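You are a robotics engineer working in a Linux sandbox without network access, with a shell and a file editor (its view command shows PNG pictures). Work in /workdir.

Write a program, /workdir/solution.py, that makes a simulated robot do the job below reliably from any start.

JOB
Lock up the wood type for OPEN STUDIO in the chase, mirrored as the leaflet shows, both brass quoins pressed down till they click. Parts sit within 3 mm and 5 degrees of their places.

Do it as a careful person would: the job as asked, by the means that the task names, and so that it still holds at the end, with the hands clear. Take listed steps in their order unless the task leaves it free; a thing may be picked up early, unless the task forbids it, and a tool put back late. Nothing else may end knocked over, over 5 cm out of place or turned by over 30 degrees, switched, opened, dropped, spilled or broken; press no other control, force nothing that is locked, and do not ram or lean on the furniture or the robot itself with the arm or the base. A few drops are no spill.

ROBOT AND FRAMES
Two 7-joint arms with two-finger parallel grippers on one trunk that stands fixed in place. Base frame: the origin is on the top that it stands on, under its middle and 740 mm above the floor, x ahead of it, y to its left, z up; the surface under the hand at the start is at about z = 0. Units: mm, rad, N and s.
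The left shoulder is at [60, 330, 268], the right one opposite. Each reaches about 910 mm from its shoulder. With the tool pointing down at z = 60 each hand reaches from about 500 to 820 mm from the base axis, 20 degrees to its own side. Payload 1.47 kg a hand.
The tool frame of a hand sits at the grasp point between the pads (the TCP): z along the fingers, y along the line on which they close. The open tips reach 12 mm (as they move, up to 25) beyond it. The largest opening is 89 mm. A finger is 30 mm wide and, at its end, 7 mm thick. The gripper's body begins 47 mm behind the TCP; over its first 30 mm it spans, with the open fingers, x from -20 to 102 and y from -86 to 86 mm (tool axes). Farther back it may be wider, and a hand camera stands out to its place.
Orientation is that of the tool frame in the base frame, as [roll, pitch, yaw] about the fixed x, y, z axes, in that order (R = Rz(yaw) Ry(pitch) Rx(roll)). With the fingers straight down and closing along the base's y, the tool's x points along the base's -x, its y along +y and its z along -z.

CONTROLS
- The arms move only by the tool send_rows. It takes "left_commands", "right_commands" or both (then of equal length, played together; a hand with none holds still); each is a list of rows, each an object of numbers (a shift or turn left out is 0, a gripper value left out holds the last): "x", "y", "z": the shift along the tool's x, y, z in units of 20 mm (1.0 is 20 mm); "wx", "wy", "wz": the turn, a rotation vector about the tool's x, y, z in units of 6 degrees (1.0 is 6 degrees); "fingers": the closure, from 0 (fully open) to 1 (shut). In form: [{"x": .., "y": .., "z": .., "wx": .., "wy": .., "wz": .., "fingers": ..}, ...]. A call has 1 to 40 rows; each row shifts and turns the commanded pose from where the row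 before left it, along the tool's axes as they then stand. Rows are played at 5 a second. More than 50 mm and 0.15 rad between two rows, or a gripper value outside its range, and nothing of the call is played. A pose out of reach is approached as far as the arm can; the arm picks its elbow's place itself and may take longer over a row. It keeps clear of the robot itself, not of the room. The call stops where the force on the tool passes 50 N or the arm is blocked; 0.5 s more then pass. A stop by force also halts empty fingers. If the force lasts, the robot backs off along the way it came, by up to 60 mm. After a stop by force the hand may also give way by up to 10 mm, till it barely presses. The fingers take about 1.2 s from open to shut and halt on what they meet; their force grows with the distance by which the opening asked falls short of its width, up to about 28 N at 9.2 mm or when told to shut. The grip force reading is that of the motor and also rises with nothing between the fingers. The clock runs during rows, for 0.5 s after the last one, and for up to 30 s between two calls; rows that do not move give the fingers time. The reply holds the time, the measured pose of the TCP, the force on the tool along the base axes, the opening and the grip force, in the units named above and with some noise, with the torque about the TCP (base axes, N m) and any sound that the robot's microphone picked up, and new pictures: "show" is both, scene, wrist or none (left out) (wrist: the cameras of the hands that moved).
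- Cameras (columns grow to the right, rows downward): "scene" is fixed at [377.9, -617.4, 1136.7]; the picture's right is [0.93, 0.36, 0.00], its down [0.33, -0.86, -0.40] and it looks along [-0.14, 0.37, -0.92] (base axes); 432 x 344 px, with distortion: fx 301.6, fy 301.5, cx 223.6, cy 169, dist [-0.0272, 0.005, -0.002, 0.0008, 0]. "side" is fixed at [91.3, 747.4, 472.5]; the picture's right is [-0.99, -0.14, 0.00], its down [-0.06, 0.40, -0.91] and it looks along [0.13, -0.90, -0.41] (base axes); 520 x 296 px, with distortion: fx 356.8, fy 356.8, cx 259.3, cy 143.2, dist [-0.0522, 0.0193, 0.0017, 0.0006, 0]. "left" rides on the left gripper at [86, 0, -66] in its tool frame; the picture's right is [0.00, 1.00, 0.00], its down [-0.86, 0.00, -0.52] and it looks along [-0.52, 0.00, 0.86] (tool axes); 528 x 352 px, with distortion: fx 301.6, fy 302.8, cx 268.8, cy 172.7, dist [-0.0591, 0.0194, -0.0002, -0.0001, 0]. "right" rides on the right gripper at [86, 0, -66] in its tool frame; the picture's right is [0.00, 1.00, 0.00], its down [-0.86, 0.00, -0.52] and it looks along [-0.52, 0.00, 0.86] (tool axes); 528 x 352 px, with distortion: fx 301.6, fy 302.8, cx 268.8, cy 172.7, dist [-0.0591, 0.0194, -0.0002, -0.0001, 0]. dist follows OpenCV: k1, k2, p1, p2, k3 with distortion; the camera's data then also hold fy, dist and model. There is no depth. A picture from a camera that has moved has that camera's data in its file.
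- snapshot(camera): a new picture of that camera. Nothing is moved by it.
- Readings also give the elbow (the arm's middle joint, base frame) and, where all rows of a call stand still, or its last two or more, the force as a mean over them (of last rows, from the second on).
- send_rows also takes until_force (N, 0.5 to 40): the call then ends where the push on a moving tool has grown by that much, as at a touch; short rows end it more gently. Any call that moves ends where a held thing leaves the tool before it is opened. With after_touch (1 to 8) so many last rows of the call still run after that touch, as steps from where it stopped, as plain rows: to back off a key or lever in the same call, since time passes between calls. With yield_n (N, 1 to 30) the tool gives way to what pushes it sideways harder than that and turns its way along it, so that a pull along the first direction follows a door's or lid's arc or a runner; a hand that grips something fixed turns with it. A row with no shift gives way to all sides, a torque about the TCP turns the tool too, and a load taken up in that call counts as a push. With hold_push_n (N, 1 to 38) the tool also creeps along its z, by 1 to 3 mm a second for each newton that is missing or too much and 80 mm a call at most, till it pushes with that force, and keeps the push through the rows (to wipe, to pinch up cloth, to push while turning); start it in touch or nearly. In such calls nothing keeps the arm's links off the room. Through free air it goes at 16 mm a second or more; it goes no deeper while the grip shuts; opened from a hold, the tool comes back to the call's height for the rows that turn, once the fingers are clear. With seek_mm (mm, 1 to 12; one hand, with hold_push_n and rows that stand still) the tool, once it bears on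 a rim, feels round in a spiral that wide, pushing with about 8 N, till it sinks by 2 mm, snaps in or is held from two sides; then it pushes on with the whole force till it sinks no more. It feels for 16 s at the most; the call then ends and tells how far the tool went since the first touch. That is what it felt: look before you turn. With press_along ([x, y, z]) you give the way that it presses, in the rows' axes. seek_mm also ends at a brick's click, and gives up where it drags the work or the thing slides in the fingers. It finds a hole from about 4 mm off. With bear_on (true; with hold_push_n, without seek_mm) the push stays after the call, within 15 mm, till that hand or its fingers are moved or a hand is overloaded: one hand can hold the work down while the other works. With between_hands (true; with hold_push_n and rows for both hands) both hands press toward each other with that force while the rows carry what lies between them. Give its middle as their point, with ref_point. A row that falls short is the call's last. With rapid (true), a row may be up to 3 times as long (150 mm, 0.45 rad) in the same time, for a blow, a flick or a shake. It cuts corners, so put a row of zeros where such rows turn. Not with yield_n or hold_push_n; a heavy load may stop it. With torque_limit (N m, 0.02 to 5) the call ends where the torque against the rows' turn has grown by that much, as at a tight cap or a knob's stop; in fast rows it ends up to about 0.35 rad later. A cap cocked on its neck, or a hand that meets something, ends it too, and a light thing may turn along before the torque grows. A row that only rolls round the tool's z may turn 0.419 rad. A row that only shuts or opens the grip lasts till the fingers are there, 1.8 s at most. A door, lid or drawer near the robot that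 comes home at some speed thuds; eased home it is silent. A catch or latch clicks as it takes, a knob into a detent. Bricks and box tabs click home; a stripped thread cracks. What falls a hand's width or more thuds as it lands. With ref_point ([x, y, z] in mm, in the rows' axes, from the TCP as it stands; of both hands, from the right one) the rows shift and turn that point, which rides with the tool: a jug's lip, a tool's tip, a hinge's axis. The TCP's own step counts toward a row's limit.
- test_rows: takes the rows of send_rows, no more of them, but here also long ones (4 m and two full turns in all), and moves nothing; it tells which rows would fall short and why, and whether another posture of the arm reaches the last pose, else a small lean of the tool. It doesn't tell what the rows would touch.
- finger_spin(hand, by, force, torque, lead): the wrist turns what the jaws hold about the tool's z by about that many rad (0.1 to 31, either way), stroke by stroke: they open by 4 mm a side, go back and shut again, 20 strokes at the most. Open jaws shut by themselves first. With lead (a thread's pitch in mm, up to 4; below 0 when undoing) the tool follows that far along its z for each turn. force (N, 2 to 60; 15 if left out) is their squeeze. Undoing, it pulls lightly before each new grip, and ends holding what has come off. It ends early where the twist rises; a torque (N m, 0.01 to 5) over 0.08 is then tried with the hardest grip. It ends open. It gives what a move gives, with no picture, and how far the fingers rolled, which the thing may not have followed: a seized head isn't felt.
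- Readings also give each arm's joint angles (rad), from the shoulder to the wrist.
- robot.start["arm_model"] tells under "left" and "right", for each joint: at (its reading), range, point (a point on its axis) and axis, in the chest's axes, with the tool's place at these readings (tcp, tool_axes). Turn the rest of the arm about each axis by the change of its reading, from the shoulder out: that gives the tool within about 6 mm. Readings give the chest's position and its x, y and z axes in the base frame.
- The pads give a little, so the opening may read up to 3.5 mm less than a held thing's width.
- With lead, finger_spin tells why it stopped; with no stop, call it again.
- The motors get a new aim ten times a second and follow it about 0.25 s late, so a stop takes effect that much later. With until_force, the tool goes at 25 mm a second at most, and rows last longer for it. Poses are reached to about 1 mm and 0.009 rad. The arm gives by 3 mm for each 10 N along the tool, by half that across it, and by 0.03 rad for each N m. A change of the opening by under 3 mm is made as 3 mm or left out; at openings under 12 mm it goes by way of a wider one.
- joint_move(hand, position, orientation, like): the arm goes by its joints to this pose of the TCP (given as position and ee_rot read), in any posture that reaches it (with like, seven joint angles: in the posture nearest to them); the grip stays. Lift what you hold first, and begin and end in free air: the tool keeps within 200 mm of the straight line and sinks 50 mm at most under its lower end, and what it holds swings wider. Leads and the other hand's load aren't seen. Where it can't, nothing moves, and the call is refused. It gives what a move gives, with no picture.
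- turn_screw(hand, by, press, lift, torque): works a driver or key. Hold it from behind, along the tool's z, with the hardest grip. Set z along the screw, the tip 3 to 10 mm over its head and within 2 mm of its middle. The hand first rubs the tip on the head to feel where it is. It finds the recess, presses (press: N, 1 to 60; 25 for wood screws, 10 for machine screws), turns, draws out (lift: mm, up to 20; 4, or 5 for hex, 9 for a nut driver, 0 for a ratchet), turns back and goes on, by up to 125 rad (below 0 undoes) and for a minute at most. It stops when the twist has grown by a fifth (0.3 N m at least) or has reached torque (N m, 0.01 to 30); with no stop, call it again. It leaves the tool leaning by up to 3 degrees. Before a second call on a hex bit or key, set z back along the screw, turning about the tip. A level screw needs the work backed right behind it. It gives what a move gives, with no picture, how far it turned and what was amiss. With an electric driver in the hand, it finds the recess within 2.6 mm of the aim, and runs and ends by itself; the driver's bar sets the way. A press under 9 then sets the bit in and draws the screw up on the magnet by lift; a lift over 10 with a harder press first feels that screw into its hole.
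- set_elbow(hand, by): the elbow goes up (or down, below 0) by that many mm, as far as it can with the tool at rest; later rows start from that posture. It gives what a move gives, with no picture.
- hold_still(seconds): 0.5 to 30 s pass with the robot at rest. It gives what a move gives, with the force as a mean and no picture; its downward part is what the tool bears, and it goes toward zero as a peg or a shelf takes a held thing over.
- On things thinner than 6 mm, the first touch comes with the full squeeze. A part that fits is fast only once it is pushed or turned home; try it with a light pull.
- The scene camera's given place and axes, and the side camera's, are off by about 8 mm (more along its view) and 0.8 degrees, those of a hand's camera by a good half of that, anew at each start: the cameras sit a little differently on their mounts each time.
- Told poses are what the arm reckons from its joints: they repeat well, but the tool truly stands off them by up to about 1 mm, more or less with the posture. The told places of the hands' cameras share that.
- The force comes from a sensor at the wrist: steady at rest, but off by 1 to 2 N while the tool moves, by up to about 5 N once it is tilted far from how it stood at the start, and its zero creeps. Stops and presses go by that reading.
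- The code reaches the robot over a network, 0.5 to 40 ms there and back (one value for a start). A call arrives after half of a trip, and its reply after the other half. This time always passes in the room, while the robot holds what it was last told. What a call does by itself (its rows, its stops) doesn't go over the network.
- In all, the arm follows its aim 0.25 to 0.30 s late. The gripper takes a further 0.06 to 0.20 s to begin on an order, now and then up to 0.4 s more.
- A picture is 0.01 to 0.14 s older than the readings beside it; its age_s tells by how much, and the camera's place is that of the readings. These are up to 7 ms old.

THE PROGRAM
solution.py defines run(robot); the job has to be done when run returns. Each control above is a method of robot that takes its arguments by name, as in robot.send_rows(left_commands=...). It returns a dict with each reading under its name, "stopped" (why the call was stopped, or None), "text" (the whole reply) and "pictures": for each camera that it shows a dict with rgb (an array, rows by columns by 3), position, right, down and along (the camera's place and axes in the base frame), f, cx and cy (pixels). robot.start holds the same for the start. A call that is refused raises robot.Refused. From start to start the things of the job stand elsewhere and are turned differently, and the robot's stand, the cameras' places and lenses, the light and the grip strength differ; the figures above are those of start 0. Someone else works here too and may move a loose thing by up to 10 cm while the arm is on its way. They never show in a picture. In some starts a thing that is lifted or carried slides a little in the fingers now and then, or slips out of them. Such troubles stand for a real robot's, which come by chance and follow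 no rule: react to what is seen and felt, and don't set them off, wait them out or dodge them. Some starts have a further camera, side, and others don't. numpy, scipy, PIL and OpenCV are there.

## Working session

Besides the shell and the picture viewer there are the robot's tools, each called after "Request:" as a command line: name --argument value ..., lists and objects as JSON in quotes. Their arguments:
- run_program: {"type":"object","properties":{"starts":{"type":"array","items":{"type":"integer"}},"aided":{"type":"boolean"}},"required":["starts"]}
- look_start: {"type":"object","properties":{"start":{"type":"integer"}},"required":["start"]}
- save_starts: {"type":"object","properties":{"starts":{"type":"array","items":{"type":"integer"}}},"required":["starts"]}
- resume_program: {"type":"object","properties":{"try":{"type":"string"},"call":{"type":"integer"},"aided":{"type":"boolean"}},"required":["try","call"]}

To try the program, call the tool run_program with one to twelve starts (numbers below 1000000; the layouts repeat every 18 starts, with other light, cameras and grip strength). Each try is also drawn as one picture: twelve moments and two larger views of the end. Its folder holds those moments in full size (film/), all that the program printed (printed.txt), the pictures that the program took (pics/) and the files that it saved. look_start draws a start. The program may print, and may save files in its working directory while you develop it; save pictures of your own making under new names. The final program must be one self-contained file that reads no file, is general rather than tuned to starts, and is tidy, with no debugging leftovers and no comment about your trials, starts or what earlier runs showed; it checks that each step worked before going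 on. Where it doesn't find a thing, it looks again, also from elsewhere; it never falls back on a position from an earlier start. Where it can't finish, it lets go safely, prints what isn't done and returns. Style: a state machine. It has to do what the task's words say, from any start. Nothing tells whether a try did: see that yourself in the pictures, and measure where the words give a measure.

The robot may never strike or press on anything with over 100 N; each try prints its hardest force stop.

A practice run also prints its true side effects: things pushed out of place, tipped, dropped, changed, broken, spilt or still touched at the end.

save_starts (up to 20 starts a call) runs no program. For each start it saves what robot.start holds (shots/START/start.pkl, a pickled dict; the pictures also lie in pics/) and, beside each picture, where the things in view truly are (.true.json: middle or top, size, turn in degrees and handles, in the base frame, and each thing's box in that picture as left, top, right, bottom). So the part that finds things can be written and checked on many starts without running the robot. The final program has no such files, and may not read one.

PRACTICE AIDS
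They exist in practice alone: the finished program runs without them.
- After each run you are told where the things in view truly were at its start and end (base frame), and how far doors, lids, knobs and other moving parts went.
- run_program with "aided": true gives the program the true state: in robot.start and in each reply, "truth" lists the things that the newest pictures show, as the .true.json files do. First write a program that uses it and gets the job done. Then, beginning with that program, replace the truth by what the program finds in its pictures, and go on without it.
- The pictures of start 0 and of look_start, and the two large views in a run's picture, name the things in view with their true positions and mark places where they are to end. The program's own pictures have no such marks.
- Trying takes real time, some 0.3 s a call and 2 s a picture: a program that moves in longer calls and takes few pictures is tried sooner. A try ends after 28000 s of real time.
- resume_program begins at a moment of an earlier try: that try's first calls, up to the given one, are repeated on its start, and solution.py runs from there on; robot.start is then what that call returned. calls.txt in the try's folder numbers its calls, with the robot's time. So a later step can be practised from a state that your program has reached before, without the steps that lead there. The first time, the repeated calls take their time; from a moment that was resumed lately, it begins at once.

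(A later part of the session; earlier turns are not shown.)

```bash
cd /workdir && wc -l src/*.py && cat src/g_plans.py
```

```text
   149 src/a_geometry.py
   207 src/b_models.py
   166 src/c_vision.py
   275 src/d_finding.py
   244 src/e_arm.py
   271 src/f_bench.py
   379 src/g_plans.py
   518 src/h_job.py
  2209 total
# ------------------------------------------------------------------------------------ planning

TRAVEL_FLOOR = 46.0     # nothing on the table or in the chase is higher
LOOK_HEIGHT = 100.0
RELEASE = 6.0           # the jaws let go by opening this much wider than the part
UPPER_ARM_ROOM = 100.0  # round the other arm's shoulder
NEARLY_SHUT = 4.0
RAKE_GAP = 2.5          # a finger that is to push a part comes down this far behind it
HANDOVER_OFFSET = 44.0


@dataclass
class Grasp:
    """The tool's pose in the frame of a part, and what the part is taken for."""
    hand: Hand
    pose: np.ndarray
    width: float
    rest: np.ndarray = None     # the way it is to be set aside on the table
    to_hand_over: bool = False
    opening: float = OPEN


def cheapest(costs, options, judge, patience=60):
    """The option for which its cost plus what `judge` adds is least; `judge` gives None for one that won't do."""
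    best, least = None, np.inf
    for index in np.argsort(costs)[:patience]:
        if costs[index] >= least:
            break
        extra = judge(options[index])
        if extra is not None and costs[index] + extra < least:
            best, least = options[index], costs[index] + extra
    return best


def strain(margin):
    """The cost of working near the limits of an arm."""
    return np.where(margin < -4, np.inf, 0.4 * np.maximum(14 - margin, 0) + 3 * np.maximum(1 - margin, 0))


def tool_at(tips, closing, along, width):
    """The tool's pose with its fingertips at a point, shut on something that wide."""
    return frame(np.array([np.cross(closing, along), closing, along]).T, tips - tip_reach(width - 2) * along)


def grasps_for_slot(slot):
    """Tool poses, in the part's frame, with which it can go into its slot."""
    kind, toward, along = slot.kind, slot.toward @ slot.pose[:3, :3], slot.along @ slot.pose[:3, :3]
    width, height = abs(toward @ kind.size), kind.size[2]
    if kind.glyph:
        depth, offsets = height - 8, [kind.size[0] / 2 - FINGER_HALF_WIDTH - min(4.5, kind.size[0] / 4)]
    elif slot.is_quoin:
        depth, offsets = 8, [0]
    else:
        depth, offsets = (11 if kind is REGLET else 7), [12, -12, 0, 30, -30]
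    return [(tool_at((height / 2 - depth) * Z + offset * along, side * toward, -Z, width), width, abs(offset) / 30)
            for offset in offsets for side in (1, -1)]


def grasps_for_table(kind, lie, rest):
    """Tool poses, in the part's frame, that take it from one way of lying and can leave it in another."""
    up, new_up, found = lie[2, :3], rest[2, :3], []
    for axis, width in zip(np.eye(3), kind.size):
        if width > 70 or abs(axis @ up) + abs(axis @ new_up) > 0.5 or (kind.glyph and axis[2]):
            continue
        for closing in axis, -axis:
            aside = np.cross(closing, -up)
            height, span = abs(up @ kind.size), abs(aside @ kind.size)
            if up @ new_up > 0.5:
                offsets = (0, 25, -25, 50, -50) if span > 70 else (0, 10, -10)
                for lean, offset, depth in itertools.product(np.radians((0, 12, -12, 24, -22, 36, 48)), offsets, (15, 7)):
                    tips = max(height - depth, 3 + FINGER_HALF_WIDTH * abs(np.sin(lean))) - height / 2
                    pose = tool_at(tips * up + offset * aside, closing, np.sin(lean) * aside - np.cos(lean) * up, width)
                    found.append((pose, width, 8 * abs(lean) + abs(offset) / span * 10 + (depth < 10) * 4))
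            elif aside @ new_up > 0.5:
                for lean in np.radians((30, 25, 20)):
                    tips = (2 + FINGER_HALF_WIDTH * np.sin(lean) - height / 2) * up
                    tips = tips + (2 + FINGER_HALF_WIDTH * np.cos(lean) - span / 2) * new_up
                    pose = tool_at(tips, closing, -np.cos(lean) * up - np.sin(lean) * new_up, width)
                    found.append((pose, width, 3 - 4 * lean))
    return found


def handover_grasp(up, end):
    """The tool's pose in the reglet's frame, coming down on one of its ends with the camera outward."""
    closing = np.cross(-up, end * Y)
    width, height = abs(closing @ REGLET.size), abs(up @ REGLET.size)
    return tool_at(HANDOVER_OFFSET * end * Y + max(3 - height / 2, -2) * up, closing, -up, width), width


def over(point, height, yaw, lean=0.0):
    """The tool's pose from which its camera has the point in the clear part of its picture."""
    return shift(*point) @ pointing(yaw, lean) @ shift(0.4 * (height + 66) - 86, 0, -height)


class Planner:
    """Chooses poses and ways that the arms can take without touching anything."""

    def __init__(self, bench, hands):
        self.bench, self.hands = bench, hands
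        self.barred = []    # (hand, pose) that turned out not to work

    def other(self, hand):
        return self.hands[hand is self.hands[0]]

    def body_of(self, hand, pose, opening):
        arm = solve_arm(hand.shoulder, pose)[1][0]
        return [box.placed(pose) for box in finger_boxes(opening) + palm_boxes(opening)] + \
               [Box(shift(*point), np.full(3, 0.8 * ARM_RADIUS)) for point in arm]

    def room(self, hand, poses, opening, without=None, fine=True, extra=()):
        """The least gap between the hand or its arm and anything else, over the poses."""
        poses = np.reshape(poses, (-1, 4, 4))
        things = self.bench.obstacles(without) + list(extra) + [Column(self.other(hand).shoulder, UPPER_ARM_ROOM, 650)]
        gap = clearance(apply(poses, hand_points(round(opening), fine)), things)
        foreign = [thing for thing in things if np.linalg.norm((thing.pose[:3, 3] - hand.shoulder)[:2]) > 1]
        return min(gap, clearance(solve_arm(hand.shoulder, poses)[1], foreign, 25 + ARM_RADIUS) - ARM_RADIUS)

    def allowed(self, hand, pose):
        return not any(hand is who and distance(pose, there) < 12 and angle_between(pose, there) < 8
                       for who, there in self.barred)

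    def effort(self, hand, poses):
        """About the seconds that it takes the hand to get to each pose, and the strain of standing there."""
        poses = np.reshape(poses, (-1, 4, 4))
        joints, _, margin = solve_arm(hand.shoulder, poses)
        way = np.linalg.norm(poses[:, :3, 3] - hand.pose[:3, 3], axis=1)
        winding = np.abs(joints[:, 6] - hand.joints[6])
        other = self.other(hand)
        crowding = 4 * (1 - ramp(np.linalg.norm((poses[:, :3, 3] - other.shoulder)[:, :2], axis=1), 170, 270))
        for who, there in self.barred:
            crowding += 3 * (who is hand) * (np.linalg.norm(poses[:, :3, 3] - there[:3, 3], axis=1) < 70)
        return np.maximum(way / 200, winding / 45) + strain(margin) + crowding + 2 * (not other.parked)

    def route(self, hand, goal):
        """A path through free air to the goal, or None."""
        start, other = hand.target, self.other(hand)
        extra = self.body_of(other, other.pose, other.width) + [Box.between((-900, -1500, 0), (1500, 1500, TRAVEL_FLOOR))]
        cargo = np.zeros((1, 3)) if hand.load is None else hand.load.box.surface(15)

        def room(poses):
            poses = np.array(poses)
            return min(self.room(hand, poses, OPEN if hand.load is None else hand.width, None, False, extra),
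                       clearance(apply(poses, cargo), self.bench.obstacles() + extra))

        least_room = min(14, room([start]), room([goal])) - 3
        least_margin = min(4, *hand.margin([start, goal])) - 4
        a, b = start[:3, 3] - hand.shoulder, goal[:3, 3] - hand.shoulder
        share = np.array([0.12, 0.3, 0.5, 0.7, 0.88])
        bulge, straight = np.sin(np.pi * share) ** 0.5, a + share[:, None] * (b - a)
        bearings = heading(a) + share * (heading(b) - heading(a))
        radii = np.interp(share, (0, 1), (np.hypot(*a[:2]), np.hypot(*b[:2])))
        ways = [straight] + [np.array([direction(angle) for angle in bearings]) * (radii + wider * bulge)[:, None] +
                             straight * Z for wider in (0, 60, -80, 140, -170, -260)]
        ways = [way + higher * bulge[:, None] * Z for way in ways for higher in (0, 30, 80, 160, 270)]
        ways.sort(key=lambda way: np.linalg.norm(np.diff([a, *way, b], axis=0), axis=1).sum() + way[:, 2].max())
        for way in ways:
            path = hand.sweep(start, way + hand.shoulder, goal, hand.joints[6])
            if hand.margin(path).min() >= least_margin and room(path) >= least_room:
                return path
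        return None

    def viewpoint(self, point, heights, hands=None, unlike=()):
        """A hand and a pose from which to look at a point, in another direction than the poses given."""
        options = [(hand, over(point, height, yaw, lean), rank + abs(lean) / 8) for hand in hands or self.hands
                   for rank, height in enumerate(heights) for yaw in range(0, 360, 20) for lean in (0, 18, -15)]
        costs = np.concatenate([self.effort(hand, [pose for who, pose, _ in options if who is hand])
                                for hand in hands or self.hands]) + [cost for _, _, cost in options]
        costs += [sum(max(0, 100 - angle_between(pose, known)) / 3 for known in unlike) for _, pose, _ in options]
        best = cheapest(costs, options, lambda option: self.free_air(*option[:2]))
        return best and best[:2]

    def free_air(self, hand, pose):
        return 0 if self.allowed(hand, pose) and self.room(hand, pose, OPEN, fine=False) > 15 else None

    def survey_view(self):
        """The hand and the pose that show the most of the table not yet seen, and the cells that it should show."""
        bench = self.bench
        off = np.linalg.norm(bench.cells - apply(bench.chase, CHASE_MIDDLE), axis=1)
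        free = np.min([thing.gap(bench.cells) for thing in bench.tall_things() + bench.ironwork()], 0) > 15
        worth = bench.curiosity * ~bench.seen * free * bench.nearby(bench.cells) * (1.1 - ramp(off, 400, 650))
        poses = np.array([over(cell, 250, yaw) for cell in bench.cells[::7] for yaw in range(0, 360, 45)])
        poses = poses[poses[:, 0, 3] > 40]
        local = apply(np.array([inverse(pose @ CAMERA) for pose in poses]), bench.cells)
        across, down = local[..., 0] / np.maximum(local[..., 2], 1), local[..., 1] / np.maximum(local[..., 2], 1)
        shown = (np.abs(across) < 0.68) & (down > -0.44) & (down < 0.14) & (np.linalg.norm(local, axis=2) < 470)
        gain = shown @ worth
        options = [(hand, pose, cells) for hand in self.hands for pose, cells in zip(poses, shown)]
        costs = np.concatenate([(self.effort(hand, poses) + 10) / np.maximum(gain, 1e-9) for hand in self.hands])
        return cheapest(np.where(costs < 60, costs, np.inf), options, lambda option: self.free_air(*option[:2]), 200)

    def judge_grasp(self, grasp, part):
        """Sets how wide the jaws open, and gives the cost of the little room that there is, or None."""
        tool = part.pose @ grasp.pose
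        hover = moved(tool, LOOK_HEIGHT * Z)
        if not self.allowed(grasp.hand, tool) or grasp.hand.margin(hover)[0] < -4 \
                or self.room(grasp.hand, hover, OPEN, part, False) < 5:
            return None
        above, best = [moved(tool, height * Z) for height in (8, 25, 55)], None
        if min(self.room(grasp.hand, tool, grasp.width + extra, part) for extra in (-2, 4)) < 1.0:
            return None
        for extra in (16, 11, 7):
            room = self.room(grasp.hand, above + [moved(tool, 3 * Z)], grasp.width + extra, part)
            cost = (16 - extra) / 4 + 2 * max(0, 4 - room)
            if room > 1.5 and (best is None or cost < best):
                best, grasp.opening = cost, grasp.width + extra
        return best

    def useful_grasps(self, slot, part):
        """The grasps, with their costs, that take a part straight to its slot or else turn it toward upright."""
        kind, lie = part.kind, levelled(part.pose)
        if kind.upright(part.pose):
            place = self.bench.place_of(slot)
            return [(Grasp(hand, same @ pose, width), cost + float(strain(hand.margin(place @ pose))[0]) +
                     abs(np.diff(hand.wind([part.pose @ same @ pose, place @ pose]))[0]) / 45)
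                    for same in kind.alike if (part.pose @ same)[2, 2] > 0.8
                    for pose, width, cost in grasps_for_slot(slot) for hand in self.hands]
        if kind is REGLET:
            return [(Grasp(hand, *handover_grasp(lie[2, :3], end), to_hand_over=True), 0)
                    for end in (1, -1) for hand in self.hands]
        rests = [lie @ turn(axis, angle) for axis in (Y, X) for angle in (90, -90)]
        rests = [rest for rest in rests if kind.upright(rest)] or rests[:2]
        return [(Grasp(hand, pose, width, rest), cost) for rest in rests
                for pose, width, cost in grasps_for_table(kind, lie, rest) for hand in self.hands]

    def best_grasp(self, options, part, judge):
        costs = np.array([cost + np.linalg.norm(part.middle - grasp.hand.shoulder) / 100 for grasp, cost in options])
        for hand in self.hands:
            own = [index for index, (grasp, _) in enumerate(options) if grasp.hand is hand]
            if own:
                costs[own] += self.effort(hand, [part.pose @ options[index][0].pose for index in own])
        return cheapest(costs, [grasp for grasp, _ in options], judge, 500)

    def grasp(self, slot, part):
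        """How to take a part on its way to the slot; if nothing else will do, in order to move it to a better spot."""
        lie = levelled(part.pose)

        def judge(grasp):
            cost = self.judge_grasp(grasp, part)
            if cost is None or grasp.rest is None:
                return cost
            held = Part(part.kind, inverse(grasp.pose))
            return None if self.spot(grasp.hand, held, [grasp.rest], part.pose @ grasp.pose, slot, part) is None else cost

        detours = [(Grasp(hand, pose, width, lie), cost + 10 + 5 * slot.tries)
                   for pose, width, cost in grasps_for_table(part.kind, lie, lie) for hand in self.hands]
        return self.best_grasp(self.useful_grasps(slot, part) + detours, part, judge)

    def spot(self, hand, load, rests, start, slot=None, without=None):
        """The pose on a free patch of table at which to leave a held part, fit for its next step toward the slot."""
        spots = self.bench.free_spots(load.kind, without)
        radius = np.linalg.norm((spots - hand.shoulder)[:, :2], axis=1)
        way = np.linalg.norm(spots - start[:3, 3], axis=1) / 100 + \
            np.linalg.norm(spots - apply(self.bench.chase, CHASE_MIDDLE), axis=1) / 200 + \
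            6 * (1 - ramp(np.linalg.norm(spots, axis=1), 180, 300)) + 3 * (1 - ramp(radius, 250, 330))
        way[(radius < 250) | (radius > 620)] = np.inf
        nearest = [index for index in np.argsort(way)[:80] if np.isfinite(way[index])]
        if not nearest:
            return None
        lies = [shift(z=load.kind.extent(rest)[2] / 2) @ turn(Z, yaw) @ rest for rest in rests for yaw in range(0, 360, 20)]
        options = np.array([moved(lie, spots[index]) for index in nearest for lie in lies])
        tools = options @ inverse(load.pose)
        joints, _, margin = solve_arm(hand.shoulder, tools)
        margin = np.minimum(margin, hand.margin(shift(z=70) @ tools))
        costs = np.repeat(way[nearest], len(lies)) + 1.5 * strain(margin) + \
            np.abs(joints[:, 6] - hand.wind(start)[0]) / 60 + np.abs(joints[:, 4]) / 30
        width = load.kind.extent(load.pose)[1]

        def judge(pose):
            tool, part = pose @ inverse(load.pose), Part(load.kind, pose)
            if not self.allowed(hand, tool) or self.room(hand, tool, width + 14, without) < 0.3:
                return None
            room = clearance(apply(tool, hand_points(round(width + 14), True)), self.bench.obstacles(without)[1:])
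            if room < 8 or slot and not self.best_grasp(self.useful_grasps(slot, part), part,
                                                        lambda grasp: self.judge_grasp(grasp, part)):
                return None
            return (25 - room) / 20

        return cheapest(costs, options, judge, 150)

    def set_down(self, hand, slot):
        """The pose at which to let the held part go: as near its slot as the fingers allow."""
        load, bench = hand.load, self.bench
        opening, shape = load.kind.extent(load.pose)[1] + RELEASE, load.box.surface(4)
        if slot.kind.stuff == 'dark':
            gaps, lifts, asides = (2.5, 3.5), np.arange(9, 20), (2, 3.5)
        else:
            gaps, lifts, asides = np.arange(12, 24), (0.8, 2.5, 4.5), (4, 2.5, 6, 8) if slot.kind.glyph else (6, 8)
        options = [(same, gap, lift, aside) for same in load.kind.alike
                   for gap, lift, aside in itertools.product(gaps, lifts, asides)
                   if (same @ inverse(load.pose))[2, 2] < -0.9]

        def pose_of(option, slid=0.0):
            same, gap, lift, aside = option
            return moved(bench.place_of(slot) @ same, bench.outward(lift * Z - gap * slot.toward - (aside - slid) * slot.along))

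        def judge(option):
            tool = pose_of(option) @ inverse(load.pose)
            beside = clearance(apply(moved(tool, 3 * Z), shape), bench.obstacles())
            if beside < 1.2 or not self.allowed(hand, tool):
                return None
            room = self.room(hand, [tool, moved(tool, 5 * Z), moved(tool, 10 * Z)], opening)
            return None if room < 0.3 else 3 * max(0, 1.8 - room) + 3 * max(0, 1.8 - beside)

        tools = [pose_of(option) @ inverse(load.pose) for option in options]
        if not tools:
            return None
        costs = self.effort(hand, tools) + [0.1 * gap + 0.5 * lift + 0.3 * abs(aside - asides[0]) for _, gap, lift, aside in options]
        best = cheapest(costs, options, judge, 200)
        return best and pose_of(best)

    def rake(self, part, way, travel):
        """A hand, its opening and its pose behind a part, from which it pushes the part that way.

        It pushes with one open finger, rolled so that the other is raised clear, or else with the back
        of its nearly shut fingers.
        """
        corners, across = part.box.corners() - part.middle, np.cross(way, Z)
        half, back = (corners @ across).max(), (corners @ way).min()
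        bottom, top = part.body.bounds()[0][2], part.body.bounds()[1][2]
        limit = half + FINGER_HALF_WIDTH - min(2 * half - 2, 22) if half < 30 else 0
        steady = max(5, -0.8 * back)    # pushed higher than this, it may tip if it has room to
        highest = min(top - bottom - 3.4, steady if travel > -0.8 * back else np.inf)
        options, costs = [], []
        for hand, side, (opening, roll), offset, height in itertools.product(
                self.hands, (1, -1), ((NEARLY_SHUT, 0), (OPEN, 19), (OPEN, 12)),
                {0, limit, -limit, 1.5 * limit, -1.5 * limit},
                bottom + np.arange(3.5, highest)):
            ahead, down = apply(turn(across, roll), [way, -Z])
            tip = part.middle * (1, 1, 0) + (back - RAKE_GAP) * way + offset * across + height * Z
            middle = tip + (opening / 2 if roll else -opening / 2 - PLATE) * ahead
            options.append((hand, opening, tool_at(middle, side * ahead, down, opening + 2)))
            costs.append((height - bottom) / 12 + 2 * (height - bottom > steady) + abs(offset) / 10 + 3 * (roll == 0))
        costs = np.array(costs) + np.concatenate([self.effort(hand, [pose for who, _, pose in options if who is hand])
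                                                  for hand in self.hands])

        def judge(option):
            hand, opening, tool = option
            if not self.allowed(hand, tool) or self.room(hand, moved(tool, (RAKE_GAP - 0.8) * way), opening) < 0.3:
                return None
            poses = [moved(tool, step) for step in (10 * Z, 4 * Z, 0 * Z, travel / 2 * way, (travel + 1) * way)]
            room = self.room(hand, poses, opening, part)
            return None if room < 0.3 else 4 * max(0, 2 - room)

        return cheapest(costs, options, judge, 400)

    def meeting(self, giver, slot):
        """The reglet's pose in the air at which the other hand can take it by its narrow way, and that hand's grasp."""
        taker, load = self.other(giver), giver.load
        tool_in_part = inverse(load.pose)
        end, up = np.sign(tool_in_part[1, 3]), -np.sign(tool_in_part[0, 2]) * X
        poses, grasps = [], []
        for new_up in Z, -Z:
            grasp = Grasp(taker, *handover_grasp(new_up, -end))
            high = unit(up + new_up)
            lie = frame(np.array([np.cross(Y, high), Y, high]))
            for x, y, z, yaw in itertools.product(range(230, 520, 45), range(-270, 271, 45), (85, 110), range(0, 360, 20)):
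                poses.append(shift(x, y, z) @ turn(Z, yaw) @ lie)
                grasps.append(grasp)
        poses = np.array(poses)
        gives, takes = poses @ tool_in_part, poses @ np.array([grasp.pose for grasp in grasps])
        middles = poses[:, :3, 3] * (1, 1, 0)
        beneath = np.min([thing.gap(middles + 10 * Z) for thing in self.bench.obstacles()[1:]], 0)
        costs = self.effort(giver, gives) + strain(giver.margin(gives)) + 2 * strain(taker.margin(takes)) + \
            poses[:, 2, 3] / 40 + 4 * (1 - ramp(beneath, 0, 80)) + \
            5 * (1 - ramp(STONE.placed(self.bench.chase).gap(middles + 10 * Z), -40, 70))
        costs[giver.side * gives[:, 1, 2] > -0.4] = np.inf

        def judge(index):
            give, take, width = gives[index], takes[index], grasps[index].width
            ready = take @ shift(z=-60)
            if not self.allowed(giver, give) or taker.margin(ready)[0] < 0:
                return None
            room = min(self.room(giver, give, 50, fine=False),
                       self.room(taker, [take, ready], width + 30, None, False, self.body_of(giver, give, 50)))
            return None if room < 8 else (25 - room) / 5

        index = cheapest(costs, range(len(costs)), judge, 300)
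        return None if index is None else (poses[index], grasps[index])
```

```bash
cd /workdir && cat src/h_job.py
```

```text
# ------------------------------------------------------------------------------------ the job

class State(Enum):
    LOCATE, CALIBRATE, CHOOSE, SEARCH, APPROACH, PICK, SET_ASIDE, HAND_OVER, SET_IN, PUSH_HOME, \
        INSERT, PRESS, INSPECT, RECOVER, GIVE_UP, FINISH, DONE = range(17)


SNUG, TOLERANCE, TURN_TOLERANCE, PRESS_FORCE = 1.3, 3.0, 5.0, 36.0
TRIES_PER_PART, PUSHES_PER_PART, PRESSES, SEARCH_LOOKS, MOST_TROUBLES = 14, 7, 3, 60, 60


class Job:
    """The state machine: each state is the method of its name and returns the next state."""

    def __init__(self, robot):
        self.robot = robot
        self.hands = [Hand(robot, 'left'), Hand(robot, 'right')]
        self.bench = Bench(self.hands)
        self.planner = Planner(self.bench, self.hands)
        self.hand = self.hands[0]       # the one at work
        self.slot = self.part = self.grasp = None
        self.calibrated = self.inspected = False
        self.looks = self.bumps = self.troubles = 0
        self.visited = []

    def run(self):
        state = State.LOCATE
        while state is not State.DONE:
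            try:
                state = getattr(self, state.name.lower())()
            except (Trouble, self.robot.Refused) as trouble:
                print(f'{state.name}: {trouble}')
                self.troubles += 1
                if state in (State.GIVE_UP, State.FINISH):
                    state = State(state.value + 1)
                else:
                    state = State.RECOVER if self.troubles < MOST_TROUBLES else State.GIVE_UP

    # -------------------------------------------------------------------------------- moving about

    def rise(self, hand):
        """Lifts the hand and its load straight up out of whatever it is among."""
        points = hand_points(round(hand.width), False)
        if hand.load:
            points = np.r_[points, hand.load.box.corners()]
        lack = TRAVEL_FLOOR + 12 - apply(hand.target, points)[:, 2].min()
        if lack > 3:
            first = moved(hand.target, min(lack, 8) * Z)
            if not hand.follow(line(hand.target, first, 4) + line(first, moved(hand.target, lack * Z), 15)):
                raise Trouble(f'the {hand.name} hand could not rise: {hand.reply["stopped"]}')

    def travel(self, hand, goal, then=None, opening=OPEN, **options):
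        """Takes the hand through free air to the goal, if it can go on from there to the pose `then`."""
        self.rise(hand)
        hand.lift_elbow()
        path = self.planner.route(hand, goal)
        if path is None or not hand.would_reach(path + ([] if then is None else line(goal, then, ROW_SHIFT))):
            self.planner.barred.append((hand, goal if then is None else then))
            raise Trouble(f'the {hand.name} hand finds no way to {np.round(goal[:3, 3])}')
        rest = max('show' in options, int(abs(opening - hand.width) / 14) - len(path) if hand.load is None else 0)
        if not hand.follow(path + [goal] * rest, None if hand.load else opening, **options):
            raise Trouble(f'the {hand.name} hand stopped on its way: {hand.reply["stopped"] or "out of reach"}')

    def park(self, hand):
        if not hand.parked:
            bearing = 68 * hand.side
            spot = hand.shoulder * (1, 1, 0) + 400 * direction(bearing) + 200 * Z
            wind = np.clip(hand.joints[6], -120, 120)
            self.travel(hand, shift(*spot) @ pointing(bearing + 180 - wind))
            hand.straighten()
            hand.parked = True

    def use(self, hand):
        """Makes this hand the one at work, with the other out of its way."""
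        self.park(self.planner.other(hand))
        self.hand = hand
        return hand

    def look(self, hand, pose, focus=None):
        self.travel(self.use(hand), pose, show='wrist')
        return self.see(hand, focus)

    def look_at(self, point, focus=None):
        plan = self.planner.viewpoint(point, (140, 200), unlike=[self.hand.pose] * bool(focus))
        if plan:
            self.look(*plan, focus)

    def see(self, hand, focus=None):
        """Takes a picture and learns from it what it can."""
        view = hand.picture()
        if self.calibrated:
            if hand.load:
                self.measure_load(hand, view)
                view.screens.append(Box(hand.pose @ hand.load.pose, hand.load.box.half + 1))
            self.bench.align(hand, view)
            self.bench.observe(view, focus)
        return view

    def measure_load(self, hand, view):
        """Finds how the held part sits between the fingers."""
        fit = match_held(view, hand.pose, hand.load, [part.body for part in self.bench.parts()])
        hand.load = fit if fit.score > 0.8 * UNLIKE else Part(fit.kind, hand.load.pose)

    def examine(self, slot):
        """Looks at a slot's part from above and tells whether it could be made out."""
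        plan = self.planner.viewpoint(slot.part.middle, (120, 160), unlike=[self.hand.pose])
        return plan is not None and self.bench.check_forme(self.look(*plan), slot)

    def holds(self, hand):
        return hand.load is not None and abs(hand.width + 1.5 - hand.load.kind.extent(hand.load.pose)[1]) < 5

    def let_go(self, hand, wider):
        """Opens the jaws and returns the part where it was left."""
        load, hand.load = hand.load, None
        hand.grip(min(OPEN, load.kind.extent(load.pose)[1] + wider))
        return Part(load.kind, hand.pose @ load.pose, SURE, 1.0)

    # -------------------------------------------------------------------------------- states

    def locate(self):
        """Finds the chase and the leaflet, from other places if the first pictures don't show them."""
        bench, pictures = self.bench, self.robot.start['pictures']
        views = [hand.view_of(pictures[hand.name]) for hand in self.hands]
        fixed = [View(picture) for name, picture in pictures.items() if name in ('scene', 'side')]
        elsewhere = [(hand, shift(x, hand.side * y, 340) @ pointing(-hand.side * yaw))
                     for x, y, yaw in ((360, 150, -15), (380, 420, 45), (300, 0, 0)) for hand in self.hands]
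        while True:
            bench.chase = find_chase(views + fixed)
            bench.leaflet = None if bench.chase is None else find_leaflet(views, bench.chase)
            if bench.leaflet is not None:
                return State.CALIBRATE
            if not elsewhere:
                return State.GIVE_UP
            for hand in self.hands:
                hand.move(moved(hand.target, max(0, 340 - hand.target[2, 3]) * Z))
            views.append(self.look(*elsewhere.pop(0)))
            fixed = [View(self.robot.snapshot(camera='scene')['pictures']['scene'])]

    def calibrate(self):
        """Learns where each hand's camera truly sits by looking at the chase from several sides."""
        bench, views = self.bench, []
        middle = apply(bench.chase, CHASE_MIDDLE)
        far, near = sorted(self.hands, key=lambda hand: -np.linalg.norm(hand.shoulder - middle))
        self.park(near)
        for hand in far, near:
            self.use(hand).straighten()
            shots, result = [], None
            while result is None:
                plan = self.planner.viewpoint(middle, (170, 140), [hand], [tool for _, tool in shots])
                if plan is None or len(shots) > 7:
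                    raise Trouble(f'the {hand.name} camera does not make out the chase')
                shots.append((self.look(*plan), hand.told))
                result = calibrate(shots, bench.chase) if len(shots) > 3 else None
            hand.mount, chase = result
            if hand is far:
                bench.chase = chase
            hand.offset = apply(bench.chase, CHASE_MIDDLE) - apply(chase, CHASE_MIDDLE)
            for view, tool in shots:
                view.pose = moved(tool, hand.offset) @ hand.mount
                views.append(view)
        views_at_start = [Hand(self.robot, hand.name).view_of(self.robot.start['pictures'][hand.name]) for hand in self.hands]
        for hand, view in zip(self.hands, views_at_start):
            view.pose = view.pose @ inverse(CAMERA) @ hand.mount
        bench.leaflet = fit_pose(views + views_at_start, SHEET_EDGES, bench.leaflet, FLAT, (8, 5, 3, 2))[0]
        for view in views_at_start + views:
            bench.observe(view)
        self.calibrated = True
        return State.CHOOSE

    def choose(self):
        """Takes up the first step of the leaflet that is not yet done."""
        bench = self.bench
        for slot in bench.slots:
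            self.slot = slot
            found = [part for part in bench.loose if part.kind is slot.kind]
            for part in found:
                if slot.part is None and bench.within_a_push(slot, part):
                    bench.fill(slot, part)
            if slot.part is None:
                if slot.is_quoin and not self.inspected:
                    return State.INSPECT
                if not found:
                    return State.SEARCH
                self.part = min(found, key=lambda part: distance(part.pose, self.hand.pose))
                slot.tries, self.looks, self.visited = slot.tries + 1, 0, []
                return State.APPROACH if slot.tries <= TRIES_PER_PART else State.GIVE_UP
            if slot.is_quoin and not slot.locked and slot.pushes < PRESSES:
                return State.PRESS
            if not slot.is_quoin and self.way_home(slot) is not None:
                return State.PUSH_HOME
        return State.FINISH if self.inspected else State.INSPECT

    def search(self):
        """Takes one more look for a part: at others that may be it, at what was not made out, at unseen table."""
        bench, kind = self.bench, self.slot.kind
        self.looks += 1
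        if self.looks > SEARCH_LOOKS:
            return State.GIVE_UP

        def nearest_new(points):
            points = [point for point in points if all(np.linalg.norm(point - old) > 30 for old in self.visited)]
            return min(points, key=lambda point: np.linalg.norm(point - self.hand.pose[:3, 3]), default=None)

        alike = [part for part in bench.loose if part.kind.stuff == kind.stuff]
        survey = self.planner.survey_view()
        point = nearest_new(bench.mishaps + [part.middle for part in bench.loose if bench.surplus(part.kind) > 0])
        if point is None and (self.looks % 3 == 0 or not survey):
            point = nearest_new(bench.leads + [part.middle for part in alike if not part.whole])
        if point is None and not survey:
            point = nearest_new([part.middle for part in bench.loose])
        if point is not None:
            self.visited.append(point)
            bench.mishaps = [other for other in bench.mishaps if other is not point]
            self.look_at(point, next((part for part in bench.loose if part.box.gap(point) < 0), None))
        elif survey:
            hand, pose, cells = survey
            bench.curiosity[cells] *= 0.2
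            self.look(hand, pose)
        else:
            bench.seen[:], bench.curiosity[:], self.visited = False, 1, []
            bench.fallen.add(kind)
        return State.CHOOSE

    def approach(self):
        """Hovers over the part and looks whether it still lies as it was last seen."""
        part = self.part
        grasp = self.grasp = self.planner.grasp(self.slot, part)
        if grasp is None:
            self.look_at(part.middle, part)
            raise Trouble(f'no way to take the {part.kind.name}')
        before, tool = part.pose, part.pose @ grasp.pose
        hand = self.use(grasp.hand)
        self.travel(hand, moved(tool, LOOK_HEIGHT * Z), tool, show='wrist')
        self.see(hand, focus=part)
        if part not in self.bench.loose or part.kind is not self.slot.kind:
            return State.CHOOSE
        part.pose = part.kind.nearest_alike(part.pose, before)
        if distance(part.pose, before) > 10 or angle_between(part.pose, before) > 10 \
                or self.planner.judge_grasp(grasp, part) is None:
            return State.CHOOSE
        return State.PICK

    def pick(self):
        hand, part, grasp = self.hand, self.part, self.grasp
        tool = part.pose @ grasp.pose
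        above = moved(tool, max(25.0, part.box.bounds()[1][2] - part.box.bounds()[0][2]) * Z)
        if not hand.follow(line(hand.target, above, 20) + [above] * 2, grasp.opening) or hand.feel(tool, -Z, 6) > 2:
            part.grain = 2.0
            raise Trouble(f'the fingers met something above the {part.kind.name}')
        hand.grip(0)
        hand.load = Part(part.kind, inverse(grasp.pose))
        if not self.holds(hand):
            hand.load, part.grain = None, 2.0
            hand.grip(grasp.opening)
            raise Trouble(f'the jaws did not close on the {part.kind.name}')
        self.bench.loose.remove(part)
        self.bumps = 0
        self.rise(hand)
        if grasp.to_hand_over:
            return State.HAND_OVER
        if grasp.rest is not None:
            return State.SET_ASIDE
        return State.INSERT if self.slot.is_quoin else State.SET_IN

    def set_aside(self):
        """Leaves the held part on a free patch of table, turned over if the grasp was chosen for that."""
        hand, planner = self.hand, self.planner
        kind, present = hand.load.kind, levelled(hand.pose @ hand.load.pose)
        wanted = [] if self.grasp.rest is None else [[self.grasp.rest]]
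        for slot, rests in itertools.product((self.slot, None), wanted + [[present], kind.rests]):
            goal = planner.spot(hand, hand.load, rests, hand.pose, slot)
            if goal is not None:
                break
        else:
            raise Trouble(f'no room to put the {kind.name} down')
        tool = goal @ inverse(hand.load.pose)
        self.travel(hand, moved(tool, (TRAVEL_FLOOR + 14) * Z), tool, show='wrist')
        self.see(hand)
        tool = goal @ inverse(hand.load.pose)
        if planner.room(hand, tool, hand.width) < -1.5 or \
                clearance(kind.box.placed(goal).surface(6), self.bench.obstacles()[1:]) < 8:
            raise Trouble(f'the {kind.name} cannot go down there')
        hand.move(moved(tool, 26 * Z), 15)
        if hand.feel(tool, -Z, 3.5, beyond=1.5, slow=4) > 4 and self.bumps < 2 or not self.holds(hand):
            self.bumps += 1
            self.planner.barred.append((hand, tool))
            raise Trouble(f'the {kind.name} met something on its way down')
        part = self.let_go(hand, 14)
        part.pose = shift(*part.middle[:2], goal[2, 3]) @ frame(goal[:3, :3])
        self.bench.loose.append(part)
        self.bench.fallen.add(kind)
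        self.rise(hand)
        return State.CHOOSE

    def hand_over(self):
        """Stands the reglet on edge by passing it to the other hand, each hand leaning half of the way."""
        giver, planner = self.hand, self.planner
        taker = planner.other(giver)
        plan = planner.meeting(giver, self.slot)
        if plan is None:
            raise Trouble('the hands find no place to meet')
        pose, grasp = plan
        give = pose @ inverse(giver.load.pose)
        self.travel(giver, give, show='wrist')
        self.see(giver)
        pose = giver.pose @ giver.load.pose
        try:
            self.travel(taker, pose @ grasp.pose @ shift(z=-60), pose @ grasp.pose, show='wrist')
        except Trouble:
            planner.barred.append((giver, give))
            raise
        fit = match([taker.picture()], REGLET, pose, np.array([3, 3, 3, 0.02, 0.02, 0.02]), (6, 4, 3, 2, 1.5, 1),
                    planner.body_of(giver, giver.pose, giver.width + 2))
        giver.read(taker.reply)
        if fit.score < UNLIKE or not self.holds(giver):
            raise Trouble('the reglet is not where the other hand should hold it')
        tool = fit.pose @ grasp.pose
        taker.move(tool @ shift(z=-25), 8, opening=grasp.width + 24)
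        if taker.feel(tool, tool[:3, 2], 6) > 2.5:
            raise Trouble('the hands touched as they met')
        taker.grip(0)
        taker.load = Part(REGLET, inverse(grasp.pose))
        if not self.holds(taker):
            taker.load = None
            taker.grip(grasp.width + 24)
            raise Trouble('the reglet was not taken over')
        self.let_go(giver, 24)
        self.hand, self.grasp = taker, grasp
        giver.move(giver.target @ shift(z=-70), 20)
        self.use(taker)
        return State.SET_IN

    def set_in(self):
        """Lets the held part go near its slot, slid up against its neighbour."""
        hand, slot, bench = self.hand, self.slot, self.bench
        goal = self.planner.set_down(hand, slot)
        if goal is not None:
            tool = goal @ inverse(hand.load.pose)
            self.travel(hand, moved(tool, (bench.place_of(slot)[2, 3] + 38 - goal[2, 3]) * Z), tool, show='wrist')
            bench.check_forme(self.see(hand))
            goal = self.planner.set_down(hand, slot)
        if goal is None or hand.load.score < UNLIKE and slot.tries < 3:
            raise Trouble(f'the {slot.kind.name} cannot go in as it is held')
        tool = goal @ inverse(hand.load.pose)
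        if distance(tool, hand.pose) > 55:
            return State.SET_IN
        hand.move(moved(tool, (bench.place_of(slot)[2, 3] + 27 - goal[2, 3]) * Z), 10)
        if hand.feel(tool, -Z, 5, slow=3, step=1) > 2.5 or not self.holds(hand):
            raise Trouble(f'the {slot.kind.name} met something on its way down')
        along = bench.outward(slot.along)
        if slot.kind.stuff == 'wood':
            way = (bench.place_of(slot) - goal)[:3, 3] @ along
            hand.feel(moved(hand.target, way * along), along, 2.5, beyond=4, slow=way + 4)
        part = self.let_go(hand, RELEASE)
        part.pose = shift(*part.middle[:2], bench.place_of(slot)[2, 3]) @ frame(goal[:3, :3])
        bench.fill(slot, part)
        if slot.kind.stuff == 'wood':
            hand.follow([moved(hand.target, -2.5 * along)] * 2)
        return State.PUSH_HOME

    def way_home(self, slot):
        """The direction (chase axes) in which the slot's part has yet to be pushed, or None."""
        offset, angle = self.bench.error(slot)
        ways = [way for way in (slot.toward, slot.along) if -offset @ way > SNUG + 0.2 * slot.pushes]
        ways = [*slot.owed, *ways] + [slot.toward] * (angle > 2.5)
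        return ways[0] if ways and slot.pushes < PUSHES_PER_PART else None

    def push_home(self):
        """Pushes the part with one fingertip till it bears on its neighbour, and looks how it stands."""
        slot, bench = self.slot, self.bench
        inward = self.way_home(slot)
        way, travel = bench.outward(inward), max(0.0, -bench.error(slot)[0] @ inward)
        slot.pushes, self.inspected = slot.pushes + 1, False
        pushed = slot.part
        for later in bench.slots[bench.slots.index(slot) + 1:]:
            behind = pushed.middle - way * (abs(way @ pushed.kind.extent(pushed.pose)) / 2 + 6)
            if later.part and later.part.box.gap(behind) < 1:
                pushed = later.part
        plan = self.planner.rake(pushed, way, travel)
        if plan is None:
            slot.owed = slot.owed[1:]
            self.examine(slot)
            raise Trouble(f'no room to push the {slot.kind.name} home')
        hand, opening, tool = plan
        top = TRAVEL_FLOOR + 12 - apply(tool, hand_points(round(opening), False))[:, 2].min()
        self.travel(self.use(hand), moved(tool, top * Z), tool, opening)
        hand.move(moved(tool, (top - 11) * Z), 6)
        if hand.feel(tool, -Z, 5) > 2:
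            pushed.pose = moved(pushed.pose, -2 * way)
            self.examine(slot)
            raise Trouble(f'the finger met something behind the {slot.kind.name}')
        play = 0 if opening == OPEN else opening
        stroke = RAKE_GAP + travel + play / 2
        short = hand.feel(moved(tool, stroke * way), way, 4, beyond=5 + play / 2, slow=8 + play, step=0.6)
        pushed.pose, slot.owed = moved(pushed.pose, np.clip(travel - short, 0, travel) * way), slot.owed[1:]
        clear = moved(hand.target, -min(4.5 + play, stroke - short) * way)
        lifted = moved(clear, 25 * Z)
        end = moved(lifted, 75 * Z + (slot.part.middle - lifted[:3, 3]) * (1, 1, 0))
        hand.follow([clear, clear] + line(clear, lifted, 13))
        hand.follow(line(lifted, end, 25) + [end] * 3, OPEN, show='wrist')
        felt_home = abs(short) < 2.5 and not slot.kind.glyph
        if not (bench.check_forme(self.see(hand), slot) or felt_home or self.examine(slot) or self.examine(slot)):
            bench.drop(slot.part)
            raise Trouble(f'the {slot.kind.name} does not stand where it was pushed')
        return State.CHOOSE

    def insert(self):
        """Lowers the quoin between its lugs, trying a little to either side where it catches."""
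        hand, slot, bench = self.hand, self.slot, self.bench
        place = slot.kind.nearest_alike(bench.place_of(slot), self.grasp_goal())
        tool = place @ inverse(hand.load.pose)
        self.travel(hand, moved(tool, 38 * Z), moved(tool, 5 * Z), show='wrist')
        self.see(hand)
        tool = place @ inverse(hand.load.pose)
        tips = apply(tool, hand_points(round(hand.width), True))[:, 2].min() - STONE_HEIGHT
        lift = max(1.0, LONG_BAR.size[2] + 1.5 - tips)
        if lift > 10 or tool[2, 2] > -0.97 or hand.load.score < UNLIKE and slot.tries < 4:
            raise Trouble(f'the {slot.kind.name} cannot go in as it is held')
        for along, toward in itertools.product((0, 1, -1, 2, -2), (0, -1.3)):
            there = moved(tool, bench.outward(along * slot.along + toward * slot.toward))
            hand.move(moved(there, 21 * Z), 8)
            depth = lift + hand.feel(moved(there, lift * Z), -Z, 4, slow=21, step=0.8)
            if not self.holds(hand):
                raise Trouble(f'the {slot.kind.name} left the fingers')
            if depth < WALL_HEIGHT - 3:
                bench.fill(slot, self.let_go(hand, RELEASE))
                self.rise(hand)
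                return State.PRESS
            hand.move(moved(hand.target, (21 - depth) * Z), 5)
        bar = bench.slots[bench.slots.index(slot) - 2]
        bar.owed, bar.pushes = (bar.toward,), 0
        raise Trouble(f'the {slot.kind.name} does not go between its lugs')

    def grasp_goal(self):
        """Of the two ways round that the held part fits its slot, the easier one for the arm."""
        hand, place = self.hand, self.bench.place_of(self.slot)
        options = [place @ same for same in self.slot.kind.alike]
        return options[int(np.argmin(self.planner.effort(hand, [pose @ inverse(hand.load.pose) for pose in options])))]

    def press(self):
        """Presses the quoin down with the shut fingertips till it clicks."""
        hand, slot, bench = self.hand, self.slot, self.bench
        place, toward = bench.place_of(slot), bench.outward(slot.toward)
        tools = [tool_at(place[:3, 3] + slot.kind.size[2] / 2 * Z, side * toward, -Z, 2) for side in (1, -1)]
        tool = tools[int(np.argmin(self.planner.effort(hand, tools)))]
        slot.pushes, self.inspected = slot.pushes + 1, False
        if distance(hand.target, tool) > 45:
            self.travel(hand, moved(tool, 25 * Z), tool)
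        hand.grip(0)
        hand.move(moved(tool, 16 * Z), 6)
        hand.follow(line(hand.target, moved(tool, -17 * Z), 0.9), until_force=PRESS_FORCE)
        proud, slot.locked = (hand.pose - tool)[2, 3], 'snap' in hand.reply.get('heard', '')
        slot.part.pose = moved(slot.kind.nearest_alike(place, slot.part.pose), (not slot.locked) * proud * Z)
        hand.move(moved(tool, 30 * Z), 10)
        if proud > 3 and not slot.locked and slot.pushes > 1:
            bench.loose.append(slot.part)
            slot.part = None
            raise Trouble(f'the {slot.kind.name} does not go down')
        return State.CHOOSE

    def inspect(self):
        """Looks the whole forme over."""
        plan = self.planner.viewpoint(apply(self.bench.chase, CHASE_MIDDLE), (150, 190))
        self.inspected = True
        if plan:
            self.bench.check_forme(self.look(*plan))
        return State.CHOOSE

    def recover(self):
        """Gets the hands clear after a mishap and takes note of a part that has left them."""
        for hand in self.hands:
            hand.follow([hand.target])
            if hand.load and not self.holds(hand):
                self.bench.drop(Part(hand.load.kind, hand.pose @ hand.load.pose))
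                hand.load = None
        holder = next((hand for hand in self.hands if hand.load), None)
        for hand in self.hands:
            if holder and hand is not holder and not hand.parked:
                hand.move(hand.target @ shift(z=-50), 20)
            self.rise(hand)
        if not self.calibrated:
            return State.LOCATE if self.bench.leaflet is None else State.CALIBRATE
        if holder:
            self.use(holder)
            self.grasp.rest = None
            return State.SET_ASIDE
        return State.CHOOSE

    def give_up(self):
        """Puts down whatever is held: on a free patch of table, or else straight below."""
        for hand in self.hands:
            try:
                if hand.load:
                    self.hand = hand
                    self.set_aside()
            except (Trouble, self.robot.Refused):
                if hand.load:
                    hand.feel(moved(hand.target, -hand.target[2, 3] * Z), -Z, 4)
                    self.let_go(hand, 14)
                self.rise(hand)
        return State.FINISH

    def finish(self):
        for slot in self.bench.slots:
            if slot.part is None:
                print(f'not done: the {slot.kind.name} is not in the chase')
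                continue
            offset, angle = self.bench.error(slot)
            if np.linalg.norm(offset) > TOLERANCE or angle > TURN_TOLERANCE:
                print(f'not done: the {slot.kind.name} is {np.linalg.norm(offset):.1f} mm and {angle:.0f} degrees off')
            if slot.is_quoin and not slot.locked:
                print(f'not done: the {slot.kind.name} has not clicked')
        self.park(self.hand)
        return State.DONE


def run(robot):
    Job(robot).run()
```

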